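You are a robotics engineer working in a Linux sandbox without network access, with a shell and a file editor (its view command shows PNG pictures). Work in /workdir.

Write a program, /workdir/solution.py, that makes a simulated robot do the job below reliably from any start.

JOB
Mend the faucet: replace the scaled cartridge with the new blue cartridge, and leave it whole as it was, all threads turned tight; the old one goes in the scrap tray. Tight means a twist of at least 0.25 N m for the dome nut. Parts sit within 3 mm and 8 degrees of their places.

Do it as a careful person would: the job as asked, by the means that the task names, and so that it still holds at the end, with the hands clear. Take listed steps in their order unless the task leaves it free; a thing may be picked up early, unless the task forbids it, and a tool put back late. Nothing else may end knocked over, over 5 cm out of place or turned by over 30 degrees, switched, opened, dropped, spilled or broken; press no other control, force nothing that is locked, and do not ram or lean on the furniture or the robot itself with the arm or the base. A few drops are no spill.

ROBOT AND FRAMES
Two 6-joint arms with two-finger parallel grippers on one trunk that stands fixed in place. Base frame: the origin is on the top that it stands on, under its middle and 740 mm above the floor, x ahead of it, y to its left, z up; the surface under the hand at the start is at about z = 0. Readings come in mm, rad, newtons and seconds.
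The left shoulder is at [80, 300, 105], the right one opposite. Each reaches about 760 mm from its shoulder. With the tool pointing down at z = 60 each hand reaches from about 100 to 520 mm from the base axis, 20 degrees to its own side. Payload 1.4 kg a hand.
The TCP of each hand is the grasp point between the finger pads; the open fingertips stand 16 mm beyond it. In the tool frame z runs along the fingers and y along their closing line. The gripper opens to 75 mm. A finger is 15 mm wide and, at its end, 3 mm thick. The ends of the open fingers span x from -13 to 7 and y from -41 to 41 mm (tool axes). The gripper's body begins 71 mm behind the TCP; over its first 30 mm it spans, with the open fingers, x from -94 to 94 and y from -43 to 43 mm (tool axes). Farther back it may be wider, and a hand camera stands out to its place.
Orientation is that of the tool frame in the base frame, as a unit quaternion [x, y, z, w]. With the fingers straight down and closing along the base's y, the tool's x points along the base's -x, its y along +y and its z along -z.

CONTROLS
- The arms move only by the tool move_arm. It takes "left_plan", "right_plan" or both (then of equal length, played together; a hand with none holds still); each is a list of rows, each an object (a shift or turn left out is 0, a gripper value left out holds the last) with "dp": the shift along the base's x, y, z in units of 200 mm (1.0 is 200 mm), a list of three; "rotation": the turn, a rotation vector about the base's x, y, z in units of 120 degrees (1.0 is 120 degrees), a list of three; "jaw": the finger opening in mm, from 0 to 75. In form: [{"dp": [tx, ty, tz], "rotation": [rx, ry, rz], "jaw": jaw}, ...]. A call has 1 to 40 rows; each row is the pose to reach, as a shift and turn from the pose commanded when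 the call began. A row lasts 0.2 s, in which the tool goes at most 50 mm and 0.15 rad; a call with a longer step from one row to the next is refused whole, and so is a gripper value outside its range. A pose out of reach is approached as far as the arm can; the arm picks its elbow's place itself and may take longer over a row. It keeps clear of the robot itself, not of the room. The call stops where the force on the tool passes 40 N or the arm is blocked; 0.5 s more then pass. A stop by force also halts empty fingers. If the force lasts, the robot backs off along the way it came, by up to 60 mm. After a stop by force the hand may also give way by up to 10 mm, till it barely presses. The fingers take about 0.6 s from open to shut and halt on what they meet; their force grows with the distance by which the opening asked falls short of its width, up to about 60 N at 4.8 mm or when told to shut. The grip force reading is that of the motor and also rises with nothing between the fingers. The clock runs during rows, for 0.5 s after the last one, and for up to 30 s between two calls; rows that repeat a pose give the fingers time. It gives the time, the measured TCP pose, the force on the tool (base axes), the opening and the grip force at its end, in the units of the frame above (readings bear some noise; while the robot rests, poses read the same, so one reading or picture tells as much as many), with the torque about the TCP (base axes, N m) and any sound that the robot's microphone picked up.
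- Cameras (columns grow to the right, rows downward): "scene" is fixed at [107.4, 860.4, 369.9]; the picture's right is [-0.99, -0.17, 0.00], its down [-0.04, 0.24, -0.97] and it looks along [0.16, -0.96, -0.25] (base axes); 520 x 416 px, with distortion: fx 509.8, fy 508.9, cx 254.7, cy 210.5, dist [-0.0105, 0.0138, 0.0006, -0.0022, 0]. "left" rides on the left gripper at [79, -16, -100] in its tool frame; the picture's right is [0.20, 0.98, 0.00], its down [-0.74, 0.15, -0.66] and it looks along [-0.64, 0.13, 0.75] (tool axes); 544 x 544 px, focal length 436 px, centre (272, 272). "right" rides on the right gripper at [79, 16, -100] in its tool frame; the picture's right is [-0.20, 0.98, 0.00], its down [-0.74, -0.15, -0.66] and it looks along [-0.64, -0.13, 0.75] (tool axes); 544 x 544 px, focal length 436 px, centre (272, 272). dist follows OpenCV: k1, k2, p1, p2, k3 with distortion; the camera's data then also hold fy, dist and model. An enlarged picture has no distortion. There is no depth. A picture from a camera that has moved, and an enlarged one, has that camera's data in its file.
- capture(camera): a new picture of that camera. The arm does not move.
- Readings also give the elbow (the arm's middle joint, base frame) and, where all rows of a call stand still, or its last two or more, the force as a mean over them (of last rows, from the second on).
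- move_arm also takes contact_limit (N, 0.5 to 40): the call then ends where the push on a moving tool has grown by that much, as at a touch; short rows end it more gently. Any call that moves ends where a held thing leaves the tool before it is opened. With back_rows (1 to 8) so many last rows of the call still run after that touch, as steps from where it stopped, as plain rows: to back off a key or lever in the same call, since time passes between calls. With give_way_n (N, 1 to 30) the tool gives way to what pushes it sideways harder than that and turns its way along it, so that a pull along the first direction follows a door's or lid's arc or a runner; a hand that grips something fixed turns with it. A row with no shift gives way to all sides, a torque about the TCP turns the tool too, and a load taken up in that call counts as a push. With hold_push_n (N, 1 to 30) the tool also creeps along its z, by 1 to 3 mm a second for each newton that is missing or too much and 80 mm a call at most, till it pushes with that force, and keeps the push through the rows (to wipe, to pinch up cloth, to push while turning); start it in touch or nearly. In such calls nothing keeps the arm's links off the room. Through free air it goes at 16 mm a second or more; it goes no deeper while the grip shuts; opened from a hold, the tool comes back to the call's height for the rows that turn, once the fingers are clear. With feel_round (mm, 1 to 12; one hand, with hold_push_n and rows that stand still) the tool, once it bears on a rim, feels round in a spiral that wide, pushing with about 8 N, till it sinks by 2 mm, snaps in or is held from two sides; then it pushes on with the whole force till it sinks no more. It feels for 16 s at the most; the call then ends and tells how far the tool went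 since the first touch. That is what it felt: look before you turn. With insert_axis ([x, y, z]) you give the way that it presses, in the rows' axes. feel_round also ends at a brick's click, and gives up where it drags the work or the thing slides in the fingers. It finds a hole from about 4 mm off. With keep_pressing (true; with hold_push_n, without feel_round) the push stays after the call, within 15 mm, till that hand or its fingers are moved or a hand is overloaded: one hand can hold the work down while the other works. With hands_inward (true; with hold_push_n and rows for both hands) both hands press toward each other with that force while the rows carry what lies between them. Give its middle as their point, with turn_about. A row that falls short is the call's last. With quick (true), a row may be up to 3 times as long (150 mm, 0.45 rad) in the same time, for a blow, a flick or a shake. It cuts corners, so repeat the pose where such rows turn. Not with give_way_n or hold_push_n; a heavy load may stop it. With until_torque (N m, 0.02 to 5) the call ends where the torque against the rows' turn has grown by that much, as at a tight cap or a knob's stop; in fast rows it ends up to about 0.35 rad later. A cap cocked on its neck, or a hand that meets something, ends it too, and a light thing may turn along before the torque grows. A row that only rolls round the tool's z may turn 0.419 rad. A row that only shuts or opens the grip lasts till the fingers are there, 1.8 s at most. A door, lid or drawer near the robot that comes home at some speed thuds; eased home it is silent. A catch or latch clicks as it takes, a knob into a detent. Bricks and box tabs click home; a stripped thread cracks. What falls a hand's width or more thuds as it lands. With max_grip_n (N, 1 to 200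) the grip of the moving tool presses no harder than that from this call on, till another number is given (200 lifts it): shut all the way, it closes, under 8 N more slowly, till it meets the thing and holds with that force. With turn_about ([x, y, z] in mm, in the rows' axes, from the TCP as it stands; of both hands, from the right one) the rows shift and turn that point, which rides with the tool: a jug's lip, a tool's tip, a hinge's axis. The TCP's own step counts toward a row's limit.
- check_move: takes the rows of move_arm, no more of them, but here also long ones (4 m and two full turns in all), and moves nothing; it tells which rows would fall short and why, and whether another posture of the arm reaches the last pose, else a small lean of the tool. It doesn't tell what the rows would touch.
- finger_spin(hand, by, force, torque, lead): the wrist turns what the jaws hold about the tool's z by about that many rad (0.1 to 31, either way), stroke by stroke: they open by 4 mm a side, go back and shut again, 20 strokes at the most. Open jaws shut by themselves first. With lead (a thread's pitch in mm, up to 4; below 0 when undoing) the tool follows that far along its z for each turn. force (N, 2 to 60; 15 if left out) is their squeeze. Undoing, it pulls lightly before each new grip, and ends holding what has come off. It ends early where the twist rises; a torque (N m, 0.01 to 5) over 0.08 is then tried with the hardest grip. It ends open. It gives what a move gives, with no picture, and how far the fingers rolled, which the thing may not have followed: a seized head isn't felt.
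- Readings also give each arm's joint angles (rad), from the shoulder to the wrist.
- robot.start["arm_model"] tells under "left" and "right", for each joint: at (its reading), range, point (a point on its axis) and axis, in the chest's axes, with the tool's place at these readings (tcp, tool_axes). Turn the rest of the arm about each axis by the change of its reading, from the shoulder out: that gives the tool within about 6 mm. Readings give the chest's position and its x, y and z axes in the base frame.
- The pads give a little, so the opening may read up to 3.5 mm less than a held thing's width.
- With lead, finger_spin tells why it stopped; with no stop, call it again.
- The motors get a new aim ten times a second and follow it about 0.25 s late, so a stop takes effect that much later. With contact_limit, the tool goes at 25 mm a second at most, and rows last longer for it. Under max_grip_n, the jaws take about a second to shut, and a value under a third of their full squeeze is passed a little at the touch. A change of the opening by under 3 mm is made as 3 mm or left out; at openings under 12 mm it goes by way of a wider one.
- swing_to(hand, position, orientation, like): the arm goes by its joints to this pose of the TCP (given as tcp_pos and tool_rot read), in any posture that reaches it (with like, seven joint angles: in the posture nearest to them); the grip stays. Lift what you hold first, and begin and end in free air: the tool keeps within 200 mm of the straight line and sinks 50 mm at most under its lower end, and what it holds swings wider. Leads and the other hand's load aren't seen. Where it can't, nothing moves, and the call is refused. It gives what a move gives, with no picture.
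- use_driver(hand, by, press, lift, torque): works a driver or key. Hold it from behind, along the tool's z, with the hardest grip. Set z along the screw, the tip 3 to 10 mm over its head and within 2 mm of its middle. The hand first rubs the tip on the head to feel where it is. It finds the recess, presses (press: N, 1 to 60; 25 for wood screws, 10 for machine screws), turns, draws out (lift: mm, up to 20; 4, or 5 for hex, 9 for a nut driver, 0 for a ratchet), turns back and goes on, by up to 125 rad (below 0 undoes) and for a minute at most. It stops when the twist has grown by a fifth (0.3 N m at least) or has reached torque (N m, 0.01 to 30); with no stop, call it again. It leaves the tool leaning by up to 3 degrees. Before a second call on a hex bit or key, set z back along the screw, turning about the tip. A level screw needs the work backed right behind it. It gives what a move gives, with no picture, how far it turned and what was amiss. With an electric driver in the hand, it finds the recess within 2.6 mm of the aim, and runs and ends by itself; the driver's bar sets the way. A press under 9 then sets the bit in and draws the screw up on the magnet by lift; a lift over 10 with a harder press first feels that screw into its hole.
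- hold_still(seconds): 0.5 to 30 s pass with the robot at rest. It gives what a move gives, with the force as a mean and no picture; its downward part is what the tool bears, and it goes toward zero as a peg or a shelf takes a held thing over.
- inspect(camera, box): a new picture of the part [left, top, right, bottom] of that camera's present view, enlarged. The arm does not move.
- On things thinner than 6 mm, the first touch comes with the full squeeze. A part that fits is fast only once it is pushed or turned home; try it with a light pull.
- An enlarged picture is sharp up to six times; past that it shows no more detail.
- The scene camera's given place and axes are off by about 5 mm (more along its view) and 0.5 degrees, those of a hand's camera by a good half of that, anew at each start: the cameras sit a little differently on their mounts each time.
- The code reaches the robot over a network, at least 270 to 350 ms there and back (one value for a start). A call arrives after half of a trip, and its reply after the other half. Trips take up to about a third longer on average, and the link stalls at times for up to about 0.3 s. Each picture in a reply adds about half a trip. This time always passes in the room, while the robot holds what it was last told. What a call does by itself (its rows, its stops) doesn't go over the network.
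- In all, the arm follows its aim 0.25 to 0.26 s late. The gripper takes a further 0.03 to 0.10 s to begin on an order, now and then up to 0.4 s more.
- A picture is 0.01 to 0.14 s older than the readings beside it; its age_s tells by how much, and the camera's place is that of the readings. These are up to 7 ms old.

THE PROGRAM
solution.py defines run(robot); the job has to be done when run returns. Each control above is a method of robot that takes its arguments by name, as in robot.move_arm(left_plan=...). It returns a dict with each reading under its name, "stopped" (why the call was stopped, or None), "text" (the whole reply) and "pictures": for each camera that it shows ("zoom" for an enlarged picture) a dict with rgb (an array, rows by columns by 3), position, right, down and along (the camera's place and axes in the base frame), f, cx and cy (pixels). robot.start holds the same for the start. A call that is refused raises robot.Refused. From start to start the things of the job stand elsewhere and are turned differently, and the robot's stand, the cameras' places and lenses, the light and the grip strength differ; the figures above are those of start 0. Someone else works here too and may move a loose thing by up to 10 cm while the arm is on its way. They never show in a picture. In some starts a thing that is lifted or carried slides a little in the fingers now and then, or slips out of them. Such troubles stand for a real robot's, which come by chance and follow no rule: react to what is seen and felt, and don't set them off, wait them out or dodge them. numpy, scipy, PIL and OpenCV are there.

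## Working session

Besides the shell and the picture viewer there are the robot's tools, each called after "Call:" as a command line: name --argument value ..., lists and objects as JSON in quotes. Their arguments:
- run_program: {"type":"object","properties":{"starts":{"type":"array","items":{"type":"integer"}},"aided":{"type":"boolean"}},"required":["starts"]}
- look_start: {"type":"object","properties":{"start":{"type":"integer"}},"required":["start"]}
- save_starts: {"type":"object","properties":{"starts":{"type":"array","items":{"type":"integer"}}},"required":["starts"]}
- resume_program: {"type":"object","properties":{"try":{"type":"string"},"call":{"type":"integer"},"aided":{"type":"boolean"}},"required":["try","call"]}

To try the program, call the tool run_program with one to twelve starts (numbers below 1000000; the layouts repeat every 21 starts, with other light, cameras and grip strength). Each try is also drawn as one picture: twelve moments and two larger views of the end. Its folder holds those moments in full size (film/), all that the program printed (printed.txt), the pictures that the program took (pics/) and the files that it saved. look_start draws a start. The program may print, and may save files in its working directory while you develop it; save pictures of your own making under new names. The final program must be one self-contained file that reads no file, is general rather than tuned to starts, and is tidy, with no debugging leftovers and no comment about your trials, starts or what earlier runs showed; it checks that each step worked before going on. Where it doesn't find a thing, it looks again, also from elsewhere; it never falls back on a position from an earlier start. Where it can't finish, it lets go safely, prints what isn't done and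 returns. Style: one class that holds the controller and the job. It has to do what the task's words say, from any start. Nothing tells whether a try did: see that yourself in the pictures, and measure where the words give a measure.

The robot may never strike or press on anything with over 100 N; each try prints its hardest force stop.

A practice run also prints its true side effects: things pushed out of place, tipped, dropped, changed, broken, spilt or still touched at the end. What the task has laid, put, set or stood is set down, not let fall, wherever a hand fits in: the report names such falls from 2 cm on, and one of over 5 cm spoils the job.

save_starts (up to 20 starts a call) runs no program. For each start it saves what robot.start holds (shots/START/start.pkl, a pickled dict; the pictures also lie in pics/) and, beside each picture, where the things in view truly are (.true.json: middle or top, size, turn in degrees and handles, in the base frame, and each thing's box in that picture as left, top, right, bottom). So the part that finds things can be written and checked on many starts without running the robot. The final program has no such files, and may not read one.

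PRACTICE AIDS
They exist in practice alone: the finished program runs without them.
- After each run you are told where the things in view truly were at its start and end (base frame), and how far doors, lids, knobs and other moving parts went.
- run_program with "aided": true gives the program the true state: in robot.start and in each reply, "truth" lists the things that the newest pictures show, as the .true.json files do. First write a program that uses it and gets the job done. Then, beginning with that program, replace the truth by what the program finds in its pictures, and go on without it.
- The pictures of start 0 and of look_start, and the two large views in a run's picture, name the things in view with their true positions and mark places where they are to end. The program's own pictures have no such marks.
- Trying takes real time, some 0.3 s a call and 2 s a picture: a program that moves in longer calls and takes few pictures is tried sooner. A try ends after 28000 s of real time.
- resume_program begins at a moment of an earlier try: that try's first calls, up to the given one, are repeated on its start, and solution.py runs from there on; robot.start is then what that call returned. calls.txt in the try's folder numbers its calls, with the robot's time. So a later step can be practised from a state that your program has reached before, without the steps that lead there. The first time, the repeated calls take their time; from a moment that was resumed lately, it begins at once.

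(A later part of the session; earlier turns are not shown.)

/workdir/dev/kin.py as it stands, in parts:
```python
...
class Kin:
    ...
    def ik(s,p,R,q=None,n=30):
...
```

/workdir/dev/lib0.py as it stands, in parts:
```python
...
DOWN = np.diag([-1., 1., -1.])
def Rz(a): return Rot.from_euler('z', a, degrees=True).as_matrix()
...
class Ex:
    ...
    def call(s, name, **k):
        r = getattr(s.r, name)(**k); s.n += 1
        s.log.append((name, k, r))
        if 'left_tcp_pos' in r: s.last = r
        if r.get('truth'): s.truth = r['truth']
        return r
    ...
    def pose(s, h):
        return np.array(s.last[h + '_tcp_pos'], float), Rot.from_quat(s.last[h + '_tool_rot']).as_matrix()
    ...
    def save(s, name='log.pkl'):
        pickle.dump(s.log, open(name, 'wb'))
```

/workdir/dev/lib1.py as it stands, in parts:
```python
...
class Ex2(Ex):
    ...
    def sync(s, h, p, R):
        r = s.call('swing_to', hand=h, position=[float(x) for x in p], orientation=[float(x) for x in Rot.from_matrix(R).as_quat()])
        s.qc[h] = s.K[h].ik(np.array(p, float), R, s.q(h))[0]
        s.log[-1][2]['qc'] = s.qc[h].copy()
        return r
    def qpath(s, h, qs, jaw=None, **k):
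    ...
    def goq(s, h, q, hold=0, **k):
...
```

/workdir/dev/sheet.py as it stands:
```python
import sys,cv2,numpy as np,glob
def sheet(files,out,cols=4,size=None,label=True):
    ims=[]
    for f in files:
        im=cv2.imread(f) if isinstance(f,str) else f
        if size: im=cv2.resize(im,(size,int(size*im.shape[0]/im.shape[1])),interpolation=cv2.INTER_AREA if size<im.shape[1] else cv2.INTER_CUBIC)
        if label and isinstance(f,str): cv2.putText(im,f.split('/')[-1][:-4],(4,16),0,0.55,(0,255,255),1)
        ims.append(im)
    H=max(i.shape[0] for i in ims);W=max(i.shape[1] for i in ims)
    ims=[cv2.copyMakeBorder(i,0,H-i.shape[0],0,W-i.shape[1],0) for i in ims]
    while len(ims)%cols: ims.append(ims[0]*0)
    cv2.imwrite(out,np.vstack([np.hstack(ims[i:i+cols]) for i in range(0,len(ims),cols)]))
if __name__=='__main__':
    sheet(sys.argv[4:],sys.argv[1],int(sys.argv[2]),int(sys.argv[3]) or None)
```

```bash
cd /workdir; head -48 runs/005_start0/printed.txt; python3 dev/sheet.py pics/a.png 5 400 $(ls runs/005_start0/pics/*_left.png | tail -20)
```

```text
t: 1.2
left_tcp_pos: [344.9, 295.5, 245.1]
left_tool_rot: [-0.001, 0.976, -0.008, 0.216]
left_force: [-1.7, 0.4, 1.9]
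left_ft_torque: [-0.02, -0.02, -0.02]
left_grip_width: 75.0
left_grasp_force: 0.1
left_joint angles: [0.007, -0.084, 0.0, 1.429, 1.361, 1.557, 0.01]
left_elbow: [57.9, 299.9, 368.0]
right_tcp_pos: [398.4, -293.0, 121.8]
right_tool_rot: [0.004, 1.0, 0.007, -0.009]
right_force: [-0.3, -0.1, 0.3]
right_ft_torque: [0.02, 0.03, 0.02]
right_grip_width: 75.0
right_grasp_force: 0.0
right_joint angles: [0.01, 0.452, 0.0, 1.285, 1.424, 1.557, 0.019]
right_elbow: [195.0, -298.9, 343.2]
chest position: [-0.0, -0.1, 104.9]
chest axes: [[1.0, 0.0001, 0.0], [-0.0001, 1.0, 0.0], [0.0, 0.0, 1.0]]
0 [  7.2   -7.52 -11.31   3.27 -10.79  10.2 ] [  7.2   -7.52 -11.31   3.27 -10.79  10.2 ] [-0.8, -0.9, 0.8]
1 [ 9.2  -7.52 -6.31  0.27 -3.79 12.2 ] [  3.2   -1.52 -12.31  12.27 -15.79   0.2 ] [0.2, -0.4, 0.9]
2 [12.2  -7.52 -4.31 -8.73 10.21 14.2 ] [  0.2    4.48 -16.31  15.27 -13.79  -9.8 ] [1.1, -0.3, 2.2]
3 [ 14.2   -9.52  -2.31 -18.73  19.21  24.2 ] [ -3.8    8.48 -20.31  17.27 -16.79 -11.8 ] [0.8, 0.1, 1.9]
4 [ 19.2   -9.52   2.69 -29.73  31.21  37.2 ] [ -4.8   14.48 -21.31  18.27 -16.79 -10.8 ] [2.1, 0.0, 2.1]
5 [ 23.2   -9.52  12.69 -45.73  43.21  44.2 ] [ -6.8   20.48 -17.31  14.27 -16.79 -15.8 ] [1.9, 0.3, 2.1]
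6 [ 33.2  -20.52  23.69 -60.73  63.21  65.2 ] [ -2.8   15.48 -12.31  11.27  -8.79  -6.8 ] [1.9, 1.2, 1.0]
7 [ 37.2  -21.52  26.69 -67.73  71.21  73.2 ] [ -4.8   20.48 -15.31  16.27 -12.79 -10.8 ] [2.0, -0.3, 2.3]
8 [ 37.2  -34.52  38.69 -85.73  78.21  80.2 ] [-10.8   13.48  -9.31  10.27 -17.79 -15.8 ] [2.2, 1.0, 2.0]
7 [ 37.2  -34.52  38.69 -85.73  77.21  79.2 ] [-4.8   7.48 -3.31 -1.73 -6.79 -4.8 ] [1.8, -0.6, 0.6]
6 [ 35.2  -32.52  40.69 -85.73  75.21  77.2 ] [ -0.8    3.48   4.69 -13.73   3.21   5.2 ] [0.0, 0.1, -1.3]
5 [ 33.2  -32.52  40.69 -71.73  73.21  75.2 ] [  3.2   -2.52  10.69 -11.73  13.21  15.2 ] [-0.4, 0.3, -1.2]
4 [ 31.2  -32.52  40.69 -62.73  61.21  65.2 ] [  7.2   -8.52  16.69 -14.73  13.21  17.2 ] [-1.3, -0.6, -1.9]
3 [ 24.2  -32.52  37.69 -48.73  49.21  52.2 ] [  6.2  -14.52  19.69 -12.73  13.21  16.2 ] [-1.9, -0.7, -2.3]
2 [ 17.2  -28.52  35.69 -38.73  36.21  40.2 ] [  5.2  -16.52  23.69 -14.73  12.21  16.2 ] [-2.5, -0.1, -2.6]
1 [ 14.2  -23.52  28.69 -29.73  24.21  23.2 ] [  8.2  -17.52  22.69 -17.73  12.21  11.2 ] [-2.0, -0.5, -2.2]
0 [  7.2  -14.52  21.69  -8.73  14.21  12.2 ] [  7.2  -14.52  21.69  -8.73  14.21  12.2 ] [-2.2, -0.9, -1.7]
-1 [ 5.2  -6.52 14.69  0.27  5.21  2.2 ] [ 11.2  -12.52  20.69 -11.73  17.21  14.2 ] [-1.3, -0.2, -2.6]
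-2 [ -6.8   -2.52   9.69  12.27 -11.79  -9.8 ] [  5.2  -14.52  21.69 -11.73  12.21  14.2 ] [-1.6, -0.7, -2.2]
-3 [ -8.8    2.48   5.69  24.27 -18.79 -18.8 ] [  9.2  -15.52  23.69 -11.73  17.21  17.2 ] [-1.9, 0.6, -1.4]
-4 [-16.8    7.48  -2.31  37.27 -34.79 -32.8 ] [  7.2  -16.52  21.69 -10.73  13.21  15.2 ] [-2.0, -0.6, -1.6]
-3 [-15.8    7.48  -2.31  38.27 -32.79 -34.8 ] [  2.2  -10.52  15.69   2.27   3.21   1.2 ] [-1.6, 0.5, -1.3]
-2 [-15.8    7.48  -4.31  38.27 -31.79 -32.8 ] [-3.8  -4.52  7.69 14.27 -7.79 -8.8 ] [-0.4, 0.0, 0.2]
-1 [ -9.8    7.48  -4.31  30.27 -24.79 -25.8 ] [ -3.8    1.48   1.69  18.27 -12.79 -13.8 ] [-0.9, 0.3, 0.7]
0 [ -9.8    7.48  -4.31  14.27 -13.79 -18.8 ] [ -9.8    7.48  -4.31  14.27 -13.79 -18.8 ] [1.2, 0.2, 1.4]
1 [-2.8   7.48 -4.31  3.27 -3.79 -8.8 ] [ -8.8   13.48 -10.31  15.27 -15.79 -20.8 ] [1.1, -0.4, 1.0]
2 [ 2.2   6.48 -2.31 -8.73  7.21  9.2 ] [ -9.8   18.48 -14.31  15.27 -16.79 -14.8 ] [1.8, 0.5, 1.3]
[ 0.45 -0.43  1.76  1.41  1.45 -0.31] [ -5.12   5.2   -9.57 -17.11  15.56  20.85] [1.5, 0.9, 1.5]
[ 0.17 -0.22  1.84  1.37  1.19  0.83] [ 11.73 -12.18 -16.61  14.09  18.7  -17.94] [-0.1, 0.2, 1.8]
```

View /workdir/pics/a.png

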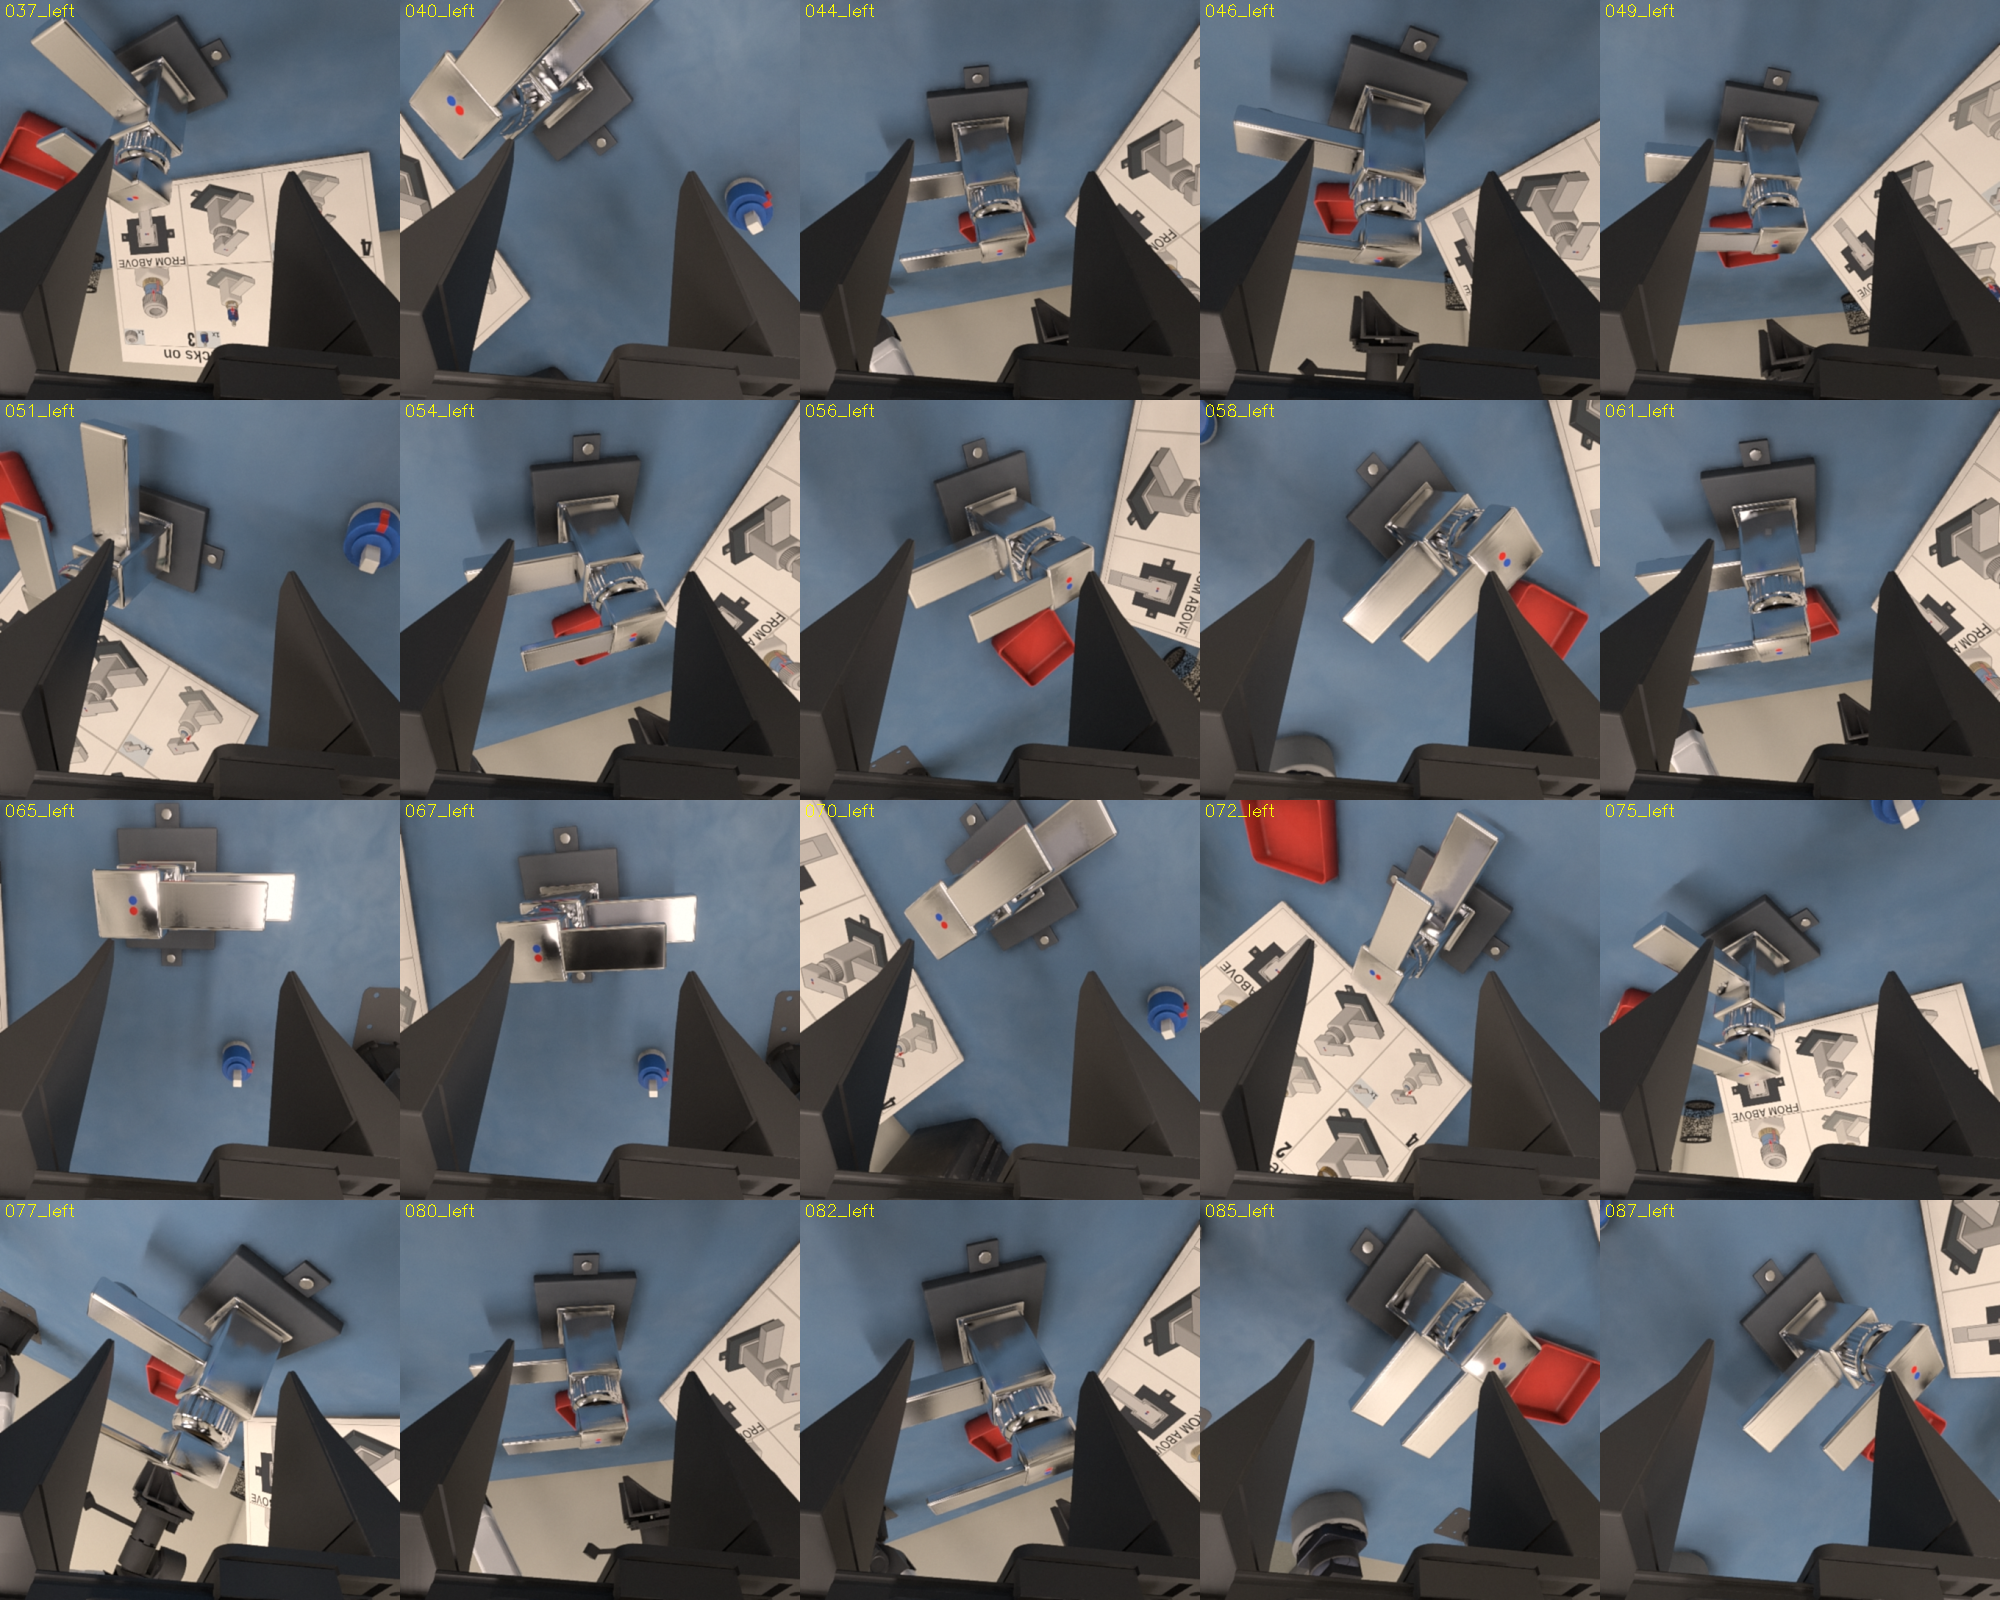

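```bash
cd /workdir; cat > dev/crop.py <<'E'
import sys,cv2,numpy as np
def crop(f,x0,y0,x1,y1,s=3,grid=20):
    im=cv2.imread(f) if isinstance(f,str) else f
    im=cv2.resize(im[y0:y1,x0:x1],None,fx=s,fy=s,interpolation=cv2.INTER_CUBIC)
    if grid:
        for x in range((x0//grid+1)*grid,x1,grid):
            X=int((x-x0+.5)*s); cv2.putText(im,str(x),(X-12,12),0,0.4,(0,255,255),1)
            for y in range((y0//grid+1)*grid,y1,grid):
                Y=int((y-y0+.5)*s); cv2.circle(im,(X,Y),1,(0,255,0),-1)
        for y in range((y0//grid+1)*grid,y1,grid):
            cv2.putText(im,str(y),(0,int((y-y0+.5)*s)+4),0,0.4,(0,255,255),1)
    return im
E
python3 -c "
import sys; sys.path.insert(0,'dev')
from crop import *; from sheet import sheet
d='runs/005_start0/pics/'
sheet([crop(d+'065_left.png',100,0,420,260),crop(d+'054_left.png',70,30,390,390),crop(d+'058_left.png',180,30,500,370),crop(d+'046_left.png',30,20,380,380)],'pics/a.png',2)"
```

```text
(no output)
```

View /workdir/pics/a.png

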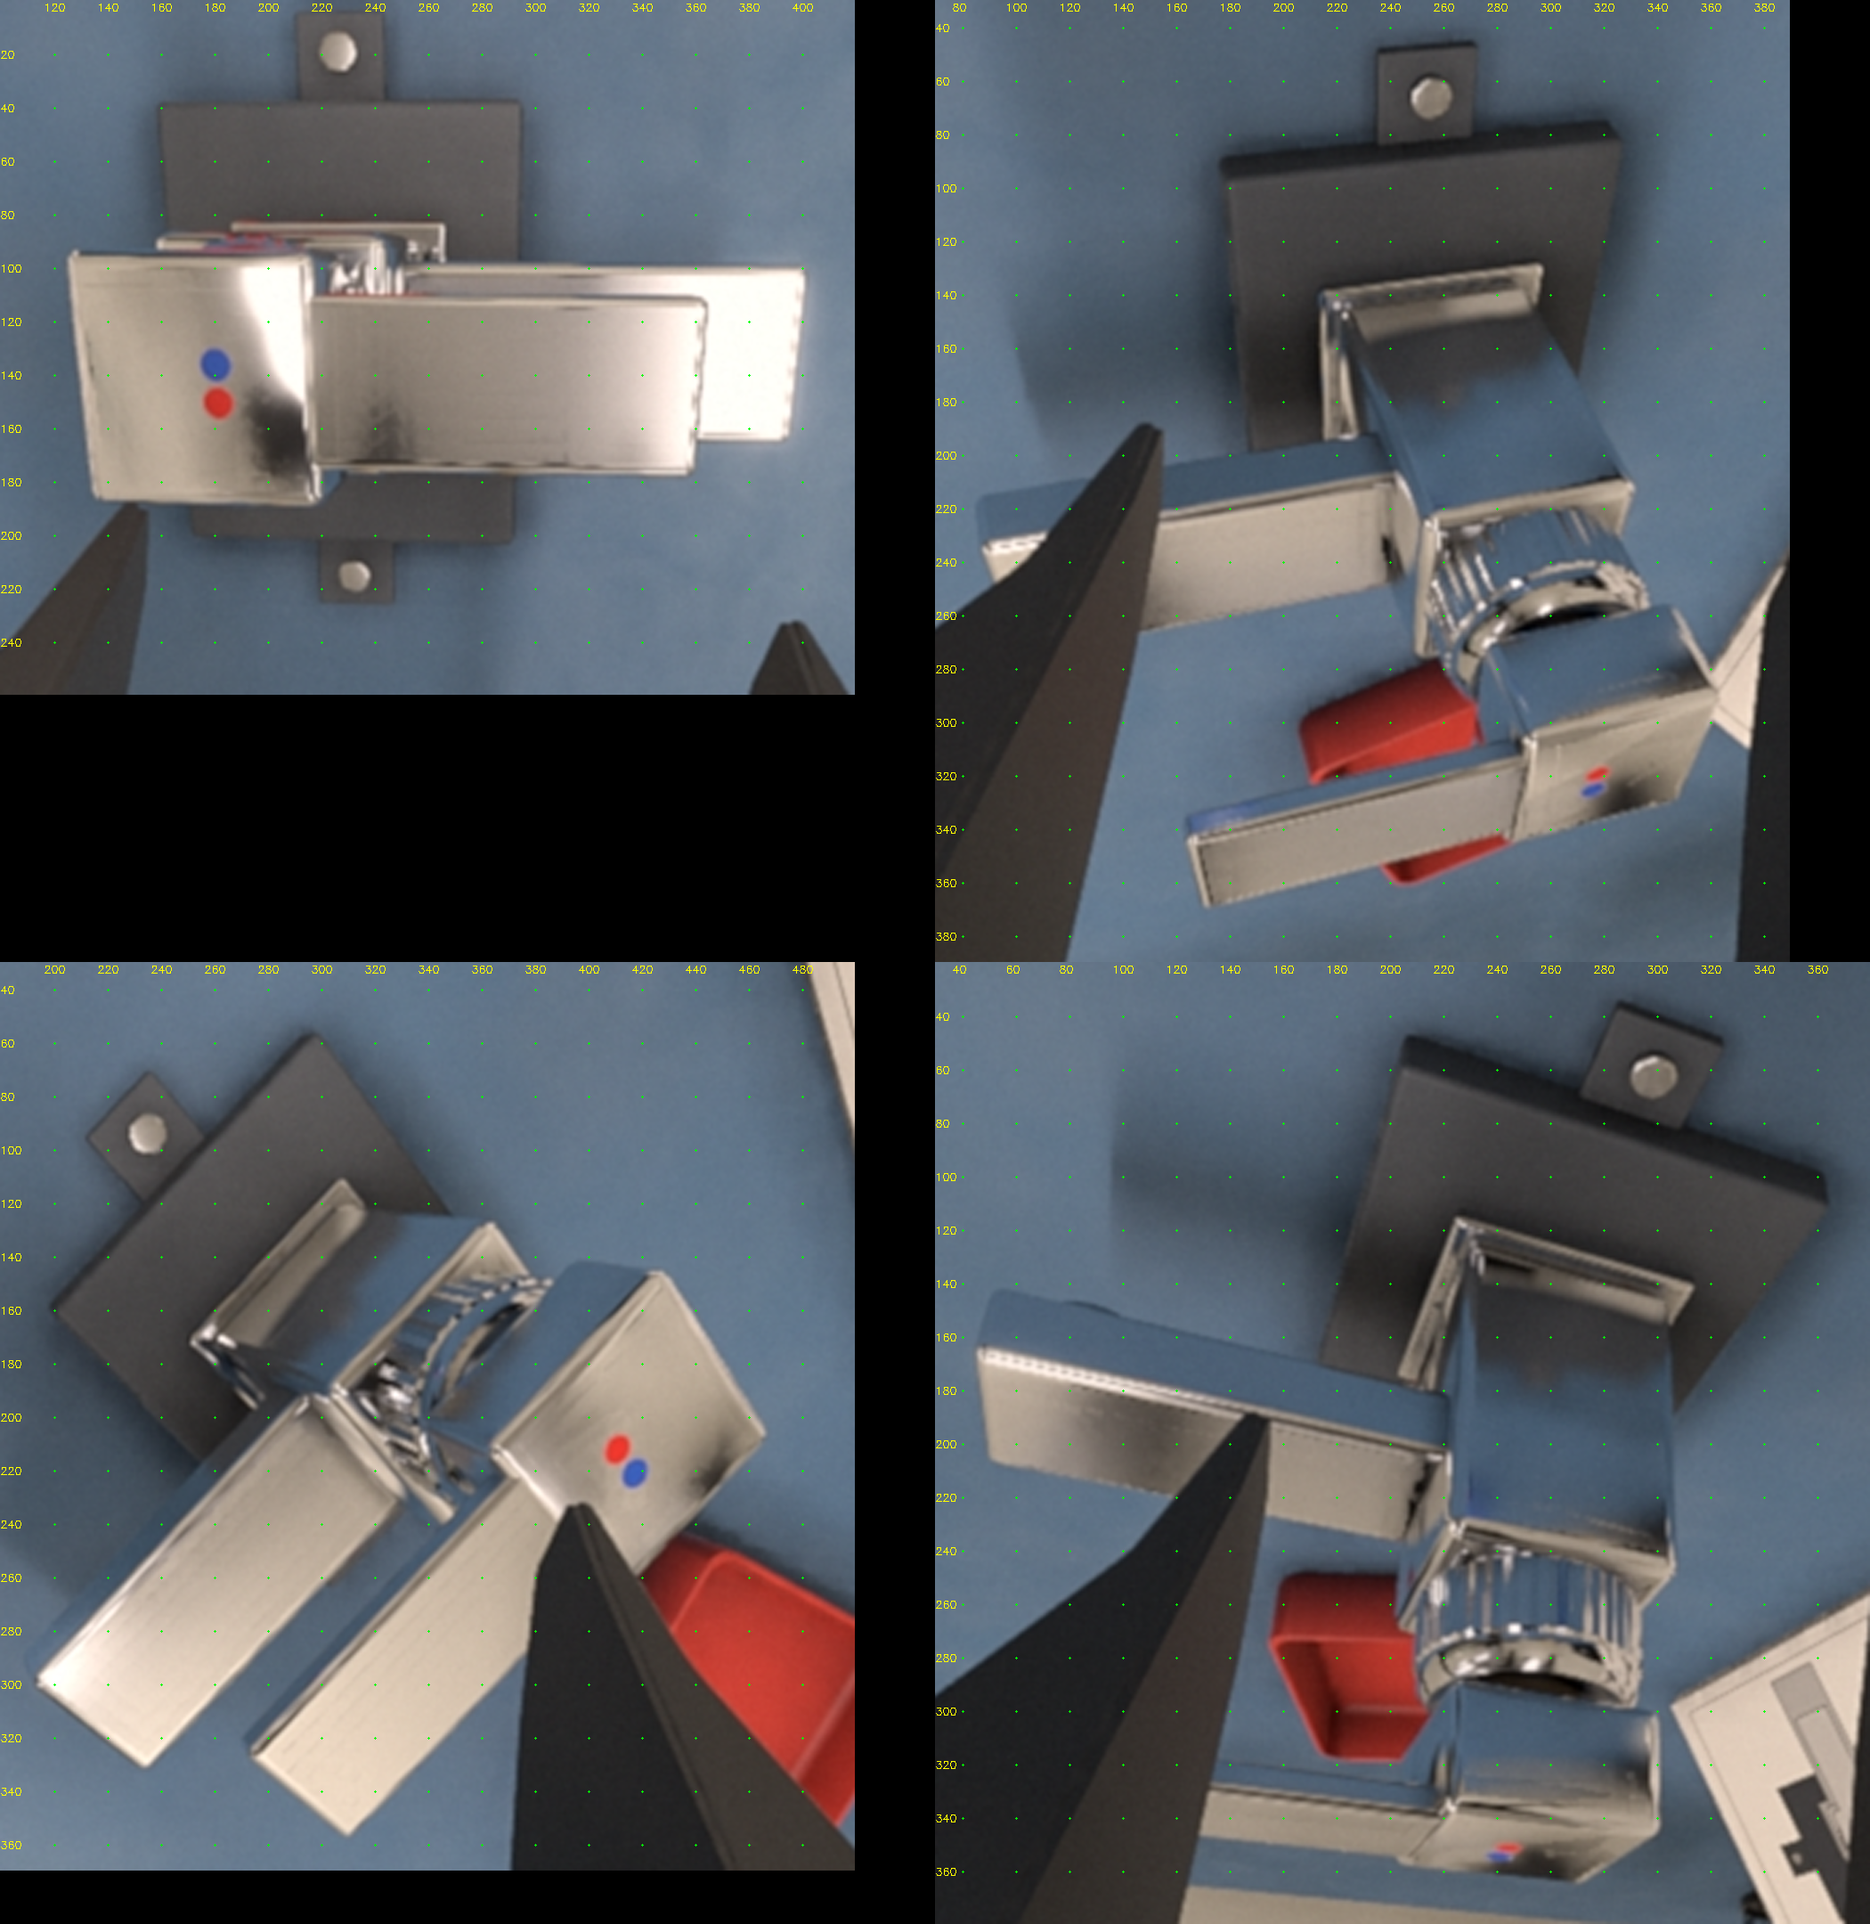

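```bash
cd /workdir; cat > dev/ba0.py <<'E'
import sys; sys.path.insert(0,'dev')
from lib0 import *; import json
from scipy.optimize import least_squares
A={'065':((100,0),(0,0),{'pt+-':(163,104),'pt--':(531,102),'pt-+':(522,552),'pt++':(195,546),'bo0-':(345,52),'bo0+':(361,586),'lg+-':(301,12),'lg--':(389,11),'lg++':(326,612),'lg-+':(401,613),'do0-':(219,371),'do0+':(222,410),'hb+-':(70,256),'hb++':(95,510),'hb--':(319,259),'hb-+':(326,513),'bl0-':(720,303),'bl0+':(706,484),'sp0-':(820,272),'sp0+':(802,448),'bt+-':(159,240),'bt--':(391,240),'fl+-':(236,227),'fl--':(453,228)}),
'054':((70,30),(952,0),{'pt-+':(1243,184),'pt++':(1651,143),'pb-+':(1243,160),'pb++':(1641,123),'bo0+':(1457,100),'lg-+':(1402,54),'lg++':(1504,48),'fl-+':(1345,297),'fl++':(1570,269),'bt-+':(1452,527),'bt++':(1664,490),'bt--':(1441,668),'hb-+':(1556,748),'hb++':(1750,698),'hb+-':(1709,812),'do0+':(1627,788),'do0-':(1622,804),'bl0+':(1210,853),'bl0-':(1228,924),'sp0+':(1001,558)}),
'058':((180,30),(0,979),{'pt-+':(51,1331),'pt++':(322,1053),'bo0+':(150,1153),'lg-+':(88,1159),'lg++':(151,1091),'fl-+':(194,1364),'fl++':(349,1199),'bt-+':(337,1414),'bt++':(499,1243),'bt--':(457,1552),'hb-+':(500,1479),'hb++':(674,1293),'hb+-':(781,1458),'do0+':(629,1475),'do0-':(646,1499),'bl0+':(256,1786),'bl0-':(354,1868),'sp0+':(37,1714),'sp0-':(149,1799)}),
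'046':((30,20),(952,979),{'pt-+':(1427,1084),'pt++':(1862,1226),'pb-+':(1432,1052),'pb++':(1858,1193),'bo0+':(1684,1096),'fl-+':(1485,1238),'fl++':(1726,1309),'bt-+':(1481,1547),'bt++':(1705,1590),'hb-+':(1474,1836),'hb++':(1690,1860),'hb+-':(1607,1915),'do0+':(1537,1881),'do0-':(1526,1889),'sp0+':(995,1377),'sp0-':(1008,1486),'sb0+':(1012,1311)})}
P0=dict(px=50,py=60,pz=10,pcx=0,boy=72,boz=7,lx=12,ly=84,lz=4,dx=-4,dy=3.5,hz=151.5,hh=22,blx=-88,bly=16,blz=150,spx=-130,spy=19,spz=78,sbz=58,bh=27,bz=94,fh=30,fz=14)
def pt(n,P):
    k=n[:2];sx={'+':1,'-':-1,'0':0}[n[2]];sy={'+':1,'-':-1}[n[3]]
    return {'pt':(P['pcx']+sx*P['px'],sy*P['py'],P['pz']),'pb':(P['pcx']+sx*P['px'],sy*P['py'],0),'bo':(P['pcx'],sy*P['boy'],P['boz']),'lg':(P['pcx']+sx*P['lx'],sy*P['ly'],P['lz']),'do':(P['dx'],sy*P['dy'],152),'hb':(sx*P['hh'],sy*P['hh'],P['hz']),'bl':(P['blx'],sy*P['bly'],P['blz']),'sp':(P['spx'],sy*P['spy'],P['spz']),'sb':(P['spx'],sy*P['spy'],P['sbz']),'bt':(sx*P['bh'],sy*P['bh'],P['bz']),'fl':(sx*P['fh'],sy*P['fh'],P['fz'])}[k]
cams={k:json.load(open(f'runs/005_start0/pics/{k}_left.json')) for k in A}
F=np.array([315,100,0])
def res(x):
    P=dict(zip(P0,x));r=[]
    for i,(k,(o,d,pts)) in enumerate(A.items()):
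        c=cams[k];y=x[len(P0)+6*i:][:6];R=Rot.from_rotvec(y[3:]).as_matrix()@np.array([c['right'],c['down'],c['along']]).T;p=np.array(c['position'])+y[:3]
        for n,uv in pts.items():
            v=(F+pt(n,P)-p)@R; r+=list(c['f']*v[:2]/v[2]+271.5-((np.array(uv)-d)/2.72-.5+o))
    r+=[(P['blx']+88)*3,(P['hh']-22)*3]
    return r
s=least_squares(res,np.r_[list(P0.values()),np.zeros(24)],loss='soft_l1')
print(np.std(s.fun),{k:round(v,1) for k,v in zip(P0,s.x.tolist())})
for y in s.x[len(P0):].reshape(-1,6): print(y[:3],np.degrees(y[3:]))
E
python3 dev/ba0.py
```

```text
0.6414692512376903 {'px': 49.9, 'py': 59.9, 'pz': 9.6, 'pcx': -0.4, 'boy': 72.7, 'boz': 5.2, 'lx': 11.9, 'ly': 82.2, 'lz': 1.5, 'dx': -3.9, 'dy': 3.2, 'hz': 150.0, 'hh': 21.4, 'blx': -88.1, 'bly': 14.6, 'blz': 150.9, 'spx': -117.9, 'spy': 18.9, 'spz': 72.8, 'sbz': 56.9, 'bh': 24.9, 'bz': 91.8, 'fh': 29.8, 'fz': 14.6}
[12.03  1.36 -9.98] [1.9  4.26 0.94]
[ 3.45  5.82 -4.42] [2.68 3.97 0.89]
[ 9.5   8.44 -4.51] [3.88 2.   0.68]
[-0.45  5.04 -2.66] [1.29 4.38 1.01]
```

```bash
cd /workdir; python3 -c "
import sys; sys.path.insert(0,'dev')
from crop import *; from sheet import sheet
d='runs/005_start0/pics/'
o=[]
for f in [d+'054_left.png',d+'070_left.png','runs/004_start0/pics/044_left.png','runs/004_start0/pics/052_left.png','shots/5/pics/000_left.png','shots/11/pics/000_right.png']:
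    im=cv2.imread(f).astype(np.float32); b=np.log(im[...,0]+4)-np.log(im[...,2]+4)
    o.append(cv2.cvtColor(np.clip(128+b*180,0,255).astype(np.uint8),cv2.COLOR_GRAY2BGR))
sheet(o,'pics/a.png',3)
for i in range(20):
  for c in ('left','right'):
    im=cv2.imread(f'shots/{i}/pics/000_{c}.png').astype(np.float32); p=im[60:160,200:340]; b=np.log(p[...,0]+4)-np.log(p[...,2]+4); q=im[400:440,420:450]
    print(i,c,np.median(p,(0,1))[::-1],round(float(np.median(b)),2),round(float((b-cv2.blur(b,(9,9))).std()),3),np.median(q,(0,1))[::-1], end=' | ')
  print()
"
```

```text
0 left [ 83.  99. 115.] 0.31 0.008 [36. 33. 30.] | 0 right [ 84. 105. 126.] 0.39 0.013 [ 70.  89. 106.] | 
1 left [ 80. 101. 124.] 0.41 0.007 [36. 35. 33.] | 1 right [ 85. 109. 136.] 0.47 0.011 [42. 45. 49.] | 
2 left [ 72.  93. 112.] 0.43 0.009 [24. 25. 24.] | 2 right [ 85. 106. 121.] 0.33 0.009 [48. 49. 46.] | 
3 left [101. 130. 160.] 0.44 0.008 [40. 40. 40.] | 3 right [105. 137. 165.] 0.44 0.007 [254. 254. 249.] | 
4 left [101. 132. 156.] 0.42 0.014 [37. 40. 41.] | 4 right [ 85. 109. 127.] 0.39 0.013 [50. 51. 49.] | 
5 left [113. 131. 149.] 0.27 0.011 [44. 40. 37.] | 5 right [ 76.  95. 113.] 0.38 0.007 [43. 45. 45.] | 
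6 left [ 93. 117. 135.] 0.35 0.006 [31. 31. 29.] | 6 right [ 91. 116. 130.] 0.35 0.012 [102.5  97.5  83.5] | 
7 left [ 76.  97. 116.] 0.4 0.011 [27. 27. 26.] | 7 right [ 73.  89. 102.] 0.32 0.056 [178. 169. 151.] | 
8 left [ 79.  98. 114.] 0.35 0.009 [27. 27. 26.] | 8 right [ 91. 112. 129.] 0.34 0.016 [42. 44. 44.] | 
9 left [ 86. 108. 127.] 0.37 0.009 [29. 29. 28.] | 9 right [ 88. 112. 131.] 0.38 0.034 [157.  151.  136.5] | 
10 left [ 78. 106. 131.] 0.5 0.009 [29. 32. 32.] | 10 right [ 85. 110. 132.] 0.44 0.062 [44. 50. 53.] | 
11 left [ 67.  89. 110.] 0.47 0.02 [26. 27. 27.] | 11 right [ 66.  94. 122.] 0.59 0.013 [35. 42. 47.] | 
12 left [ 80. 108. 132.] 0.48 0.008 [31. 34. 33.] | 12 right [ 82. 100. 114.] 0.32 0.015 [63. 76. 85.] | 
13 left [ 81. 102. 113.] 0.32 0.024 [37. 36. 31.] | 13 right [ 81. 103. 119.] 0.36 0.009 [37. 39. 38.] | 
14 left [ 90. 110. 127.] 0.32 0.014 [45. 43. 39.] | 14 right [ 71.  89. 105.] 0.37 0.016 [ 67.  86. 102.] | 
15 left [ 76.  99. 117.] 0.41 0.012 [33. 34. 31.] | 15 right [ 69.  90. 105.] 0.41 0.008 [36. 40. 41.] | 
16 left [ 71.  93. 111.] 0.43 0.021 [26. 27. 26.] | 16 right [ 74.  95. 111.] 0.39 0.018 [35. 38. 38.] | 
17 left [ 66.  86. 108.] 0.47 0.013 [24. 24. 24.] | 17 right [ 67.  86. 106.] 0.44 0.012 [35. 37. 38.] | 
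18 left [ 79. 111. 135.] 0.51 0.009 [33. 37. 36.] | 18 right [ 76. 101. 120.] 0.44 0.012 [35. 39. 41.] | 
19 left [ 69.  88. 105.] 0.41 0.013 [27. 28. 27.] | 19 right [ 65.  84. 101.] 0.42 0.018 [29. 33. 35.] | 
```

View /workdir/pics/a.png

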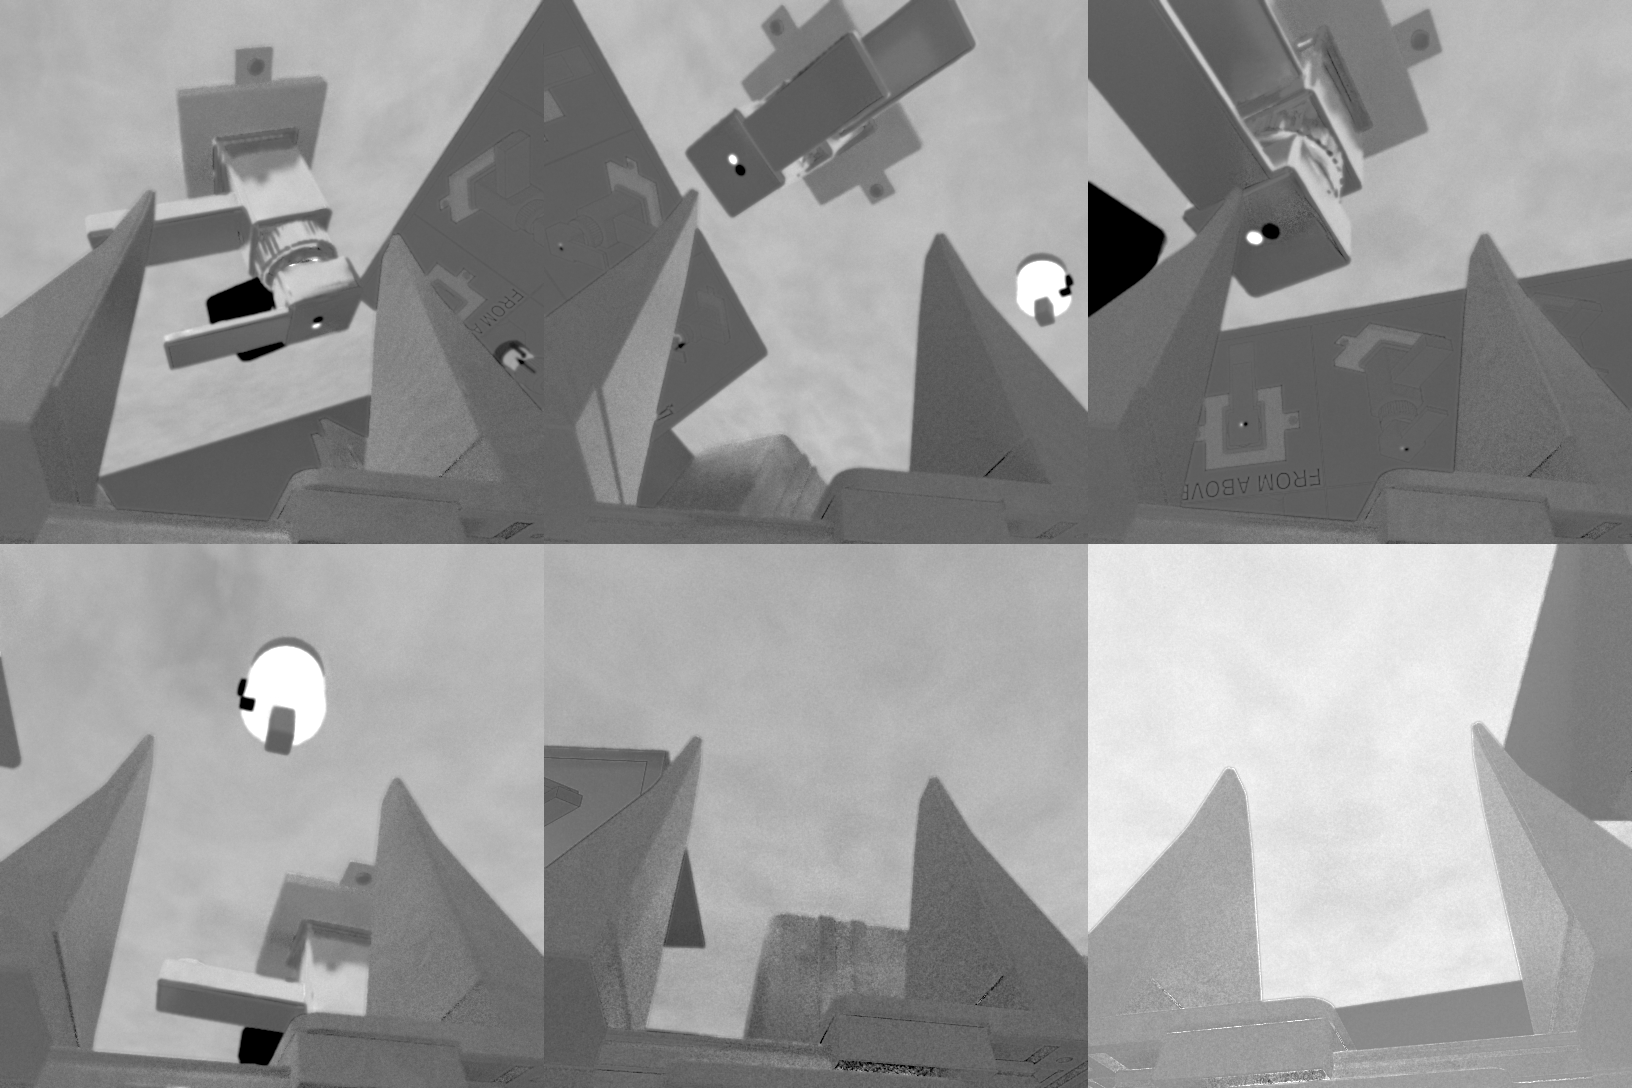

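```bash
cd /workdir; cat > dev/e3.py <<'E'
def run(robot):
    e = Ex2(robot); h = 'left'
    def zoom():
        c = robot.start['pictures']['scene']; p, R = e.pose(h); v = (p - 35 * R[:, 2] - 20 * R[:, 0] - c['position']) @ np.array([c['right'], c['down'], c['along']]).T
        u = c['f'] * v[:2] / v[2] + (c['cx'], c['cy']); w = 85 * c['f'] / v[2]
        e.call('inspect', camera='scene', box=[int(u[0] - w), int(u[1] - .8 * w), int(u[0] + w), int(u[1] + .8 * w)])
    try:
        r = e.sync(h, [300, 420, 140], DOWN)
        zoom()
        for jaw in (75, 60, 45, 30, 15, 0):
            r = e.qpath(h, [e.qc[h]] * 3, jaw=jaw); print(jaw, r['left_grip_width'], r['left_grasp_force'])
            e.call('capture', camera=h)
        zoom()
        q = e.K[h].ik(np.array([270, 420, 140.]), Rz(80) @ DOWN, e.qc[h])[0]
        e.goq(h, q); zoom()
        e.qpath(h, [e.qc[h]] * 3, jaw=50); zoom()
    finally:
        e.save()
E
cat dev/lib0.py dev/kin.py dev/lib1.py dev/e3.py > solution.py
```

```text
(no output)
```

Call:
run_program --starts '[0]' --aided true

```text
start 0: the program ran to its end; ended at 22 s after 19 calls; force stops 0; side effects: none; picture: runs/006_start0/film.png
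truly, at the start (base frame, mm): blue cartridge middle [234.0, 294.0, 33.0], turned -89.0 degrees; dome nut middle [315.0, 100.0, 108.0], turned -90.0 degrees; lever handle middle [282.0, 100.0, 138.0], turned -90.0 degrees; scrap tray middle [338.0, -122.0, 15.0], turned -71.0 degrees; leaflet middle [594.0, 56.0, 133.0], turned -101.0 degrees; pen pot middle [710.0, -450.0, 49.0], turned -90.0 degrees; tool box middle [700.0, 590.0, 62.0], turned -90.0 degrees
truly, at the end (base frame, mm): blue cartridge middle [234.0, 294.0, 33.0], turned -89.0 degrees; dome nut middle [315.0, 100.0, 108.0], turned -90.0 degrees; lever handle middle [282.0, 100.0, 138.0], turned -90.0 degrees; scaled cartridge middle [314.0, 100.0, 111.0], turned -90.0 degrees; scrap tray middle [338.0, -122.0, 15.0], turned -71.0 degrees; pen pot middle [710.0, -450.0, 49.0], turned -90.0 degrees; leaflet middle [594.0, 56.0, 133.0], turned -101.0 degrees
75 75.0 0.0
60 60.0 0.1
45 45.0 0.1
30 30.0 0.0
15 15.0 0.0
0 0.0 46.6
```

```bash
cd /workdir; d=$(ls -d runs/*|tail -1); python3 dev/sheet.py pics/a.png 4 500 $d/pics/*zoom.png $(ls $d/pics/*_left.png | tail -6)
```

```text
(no output)
```

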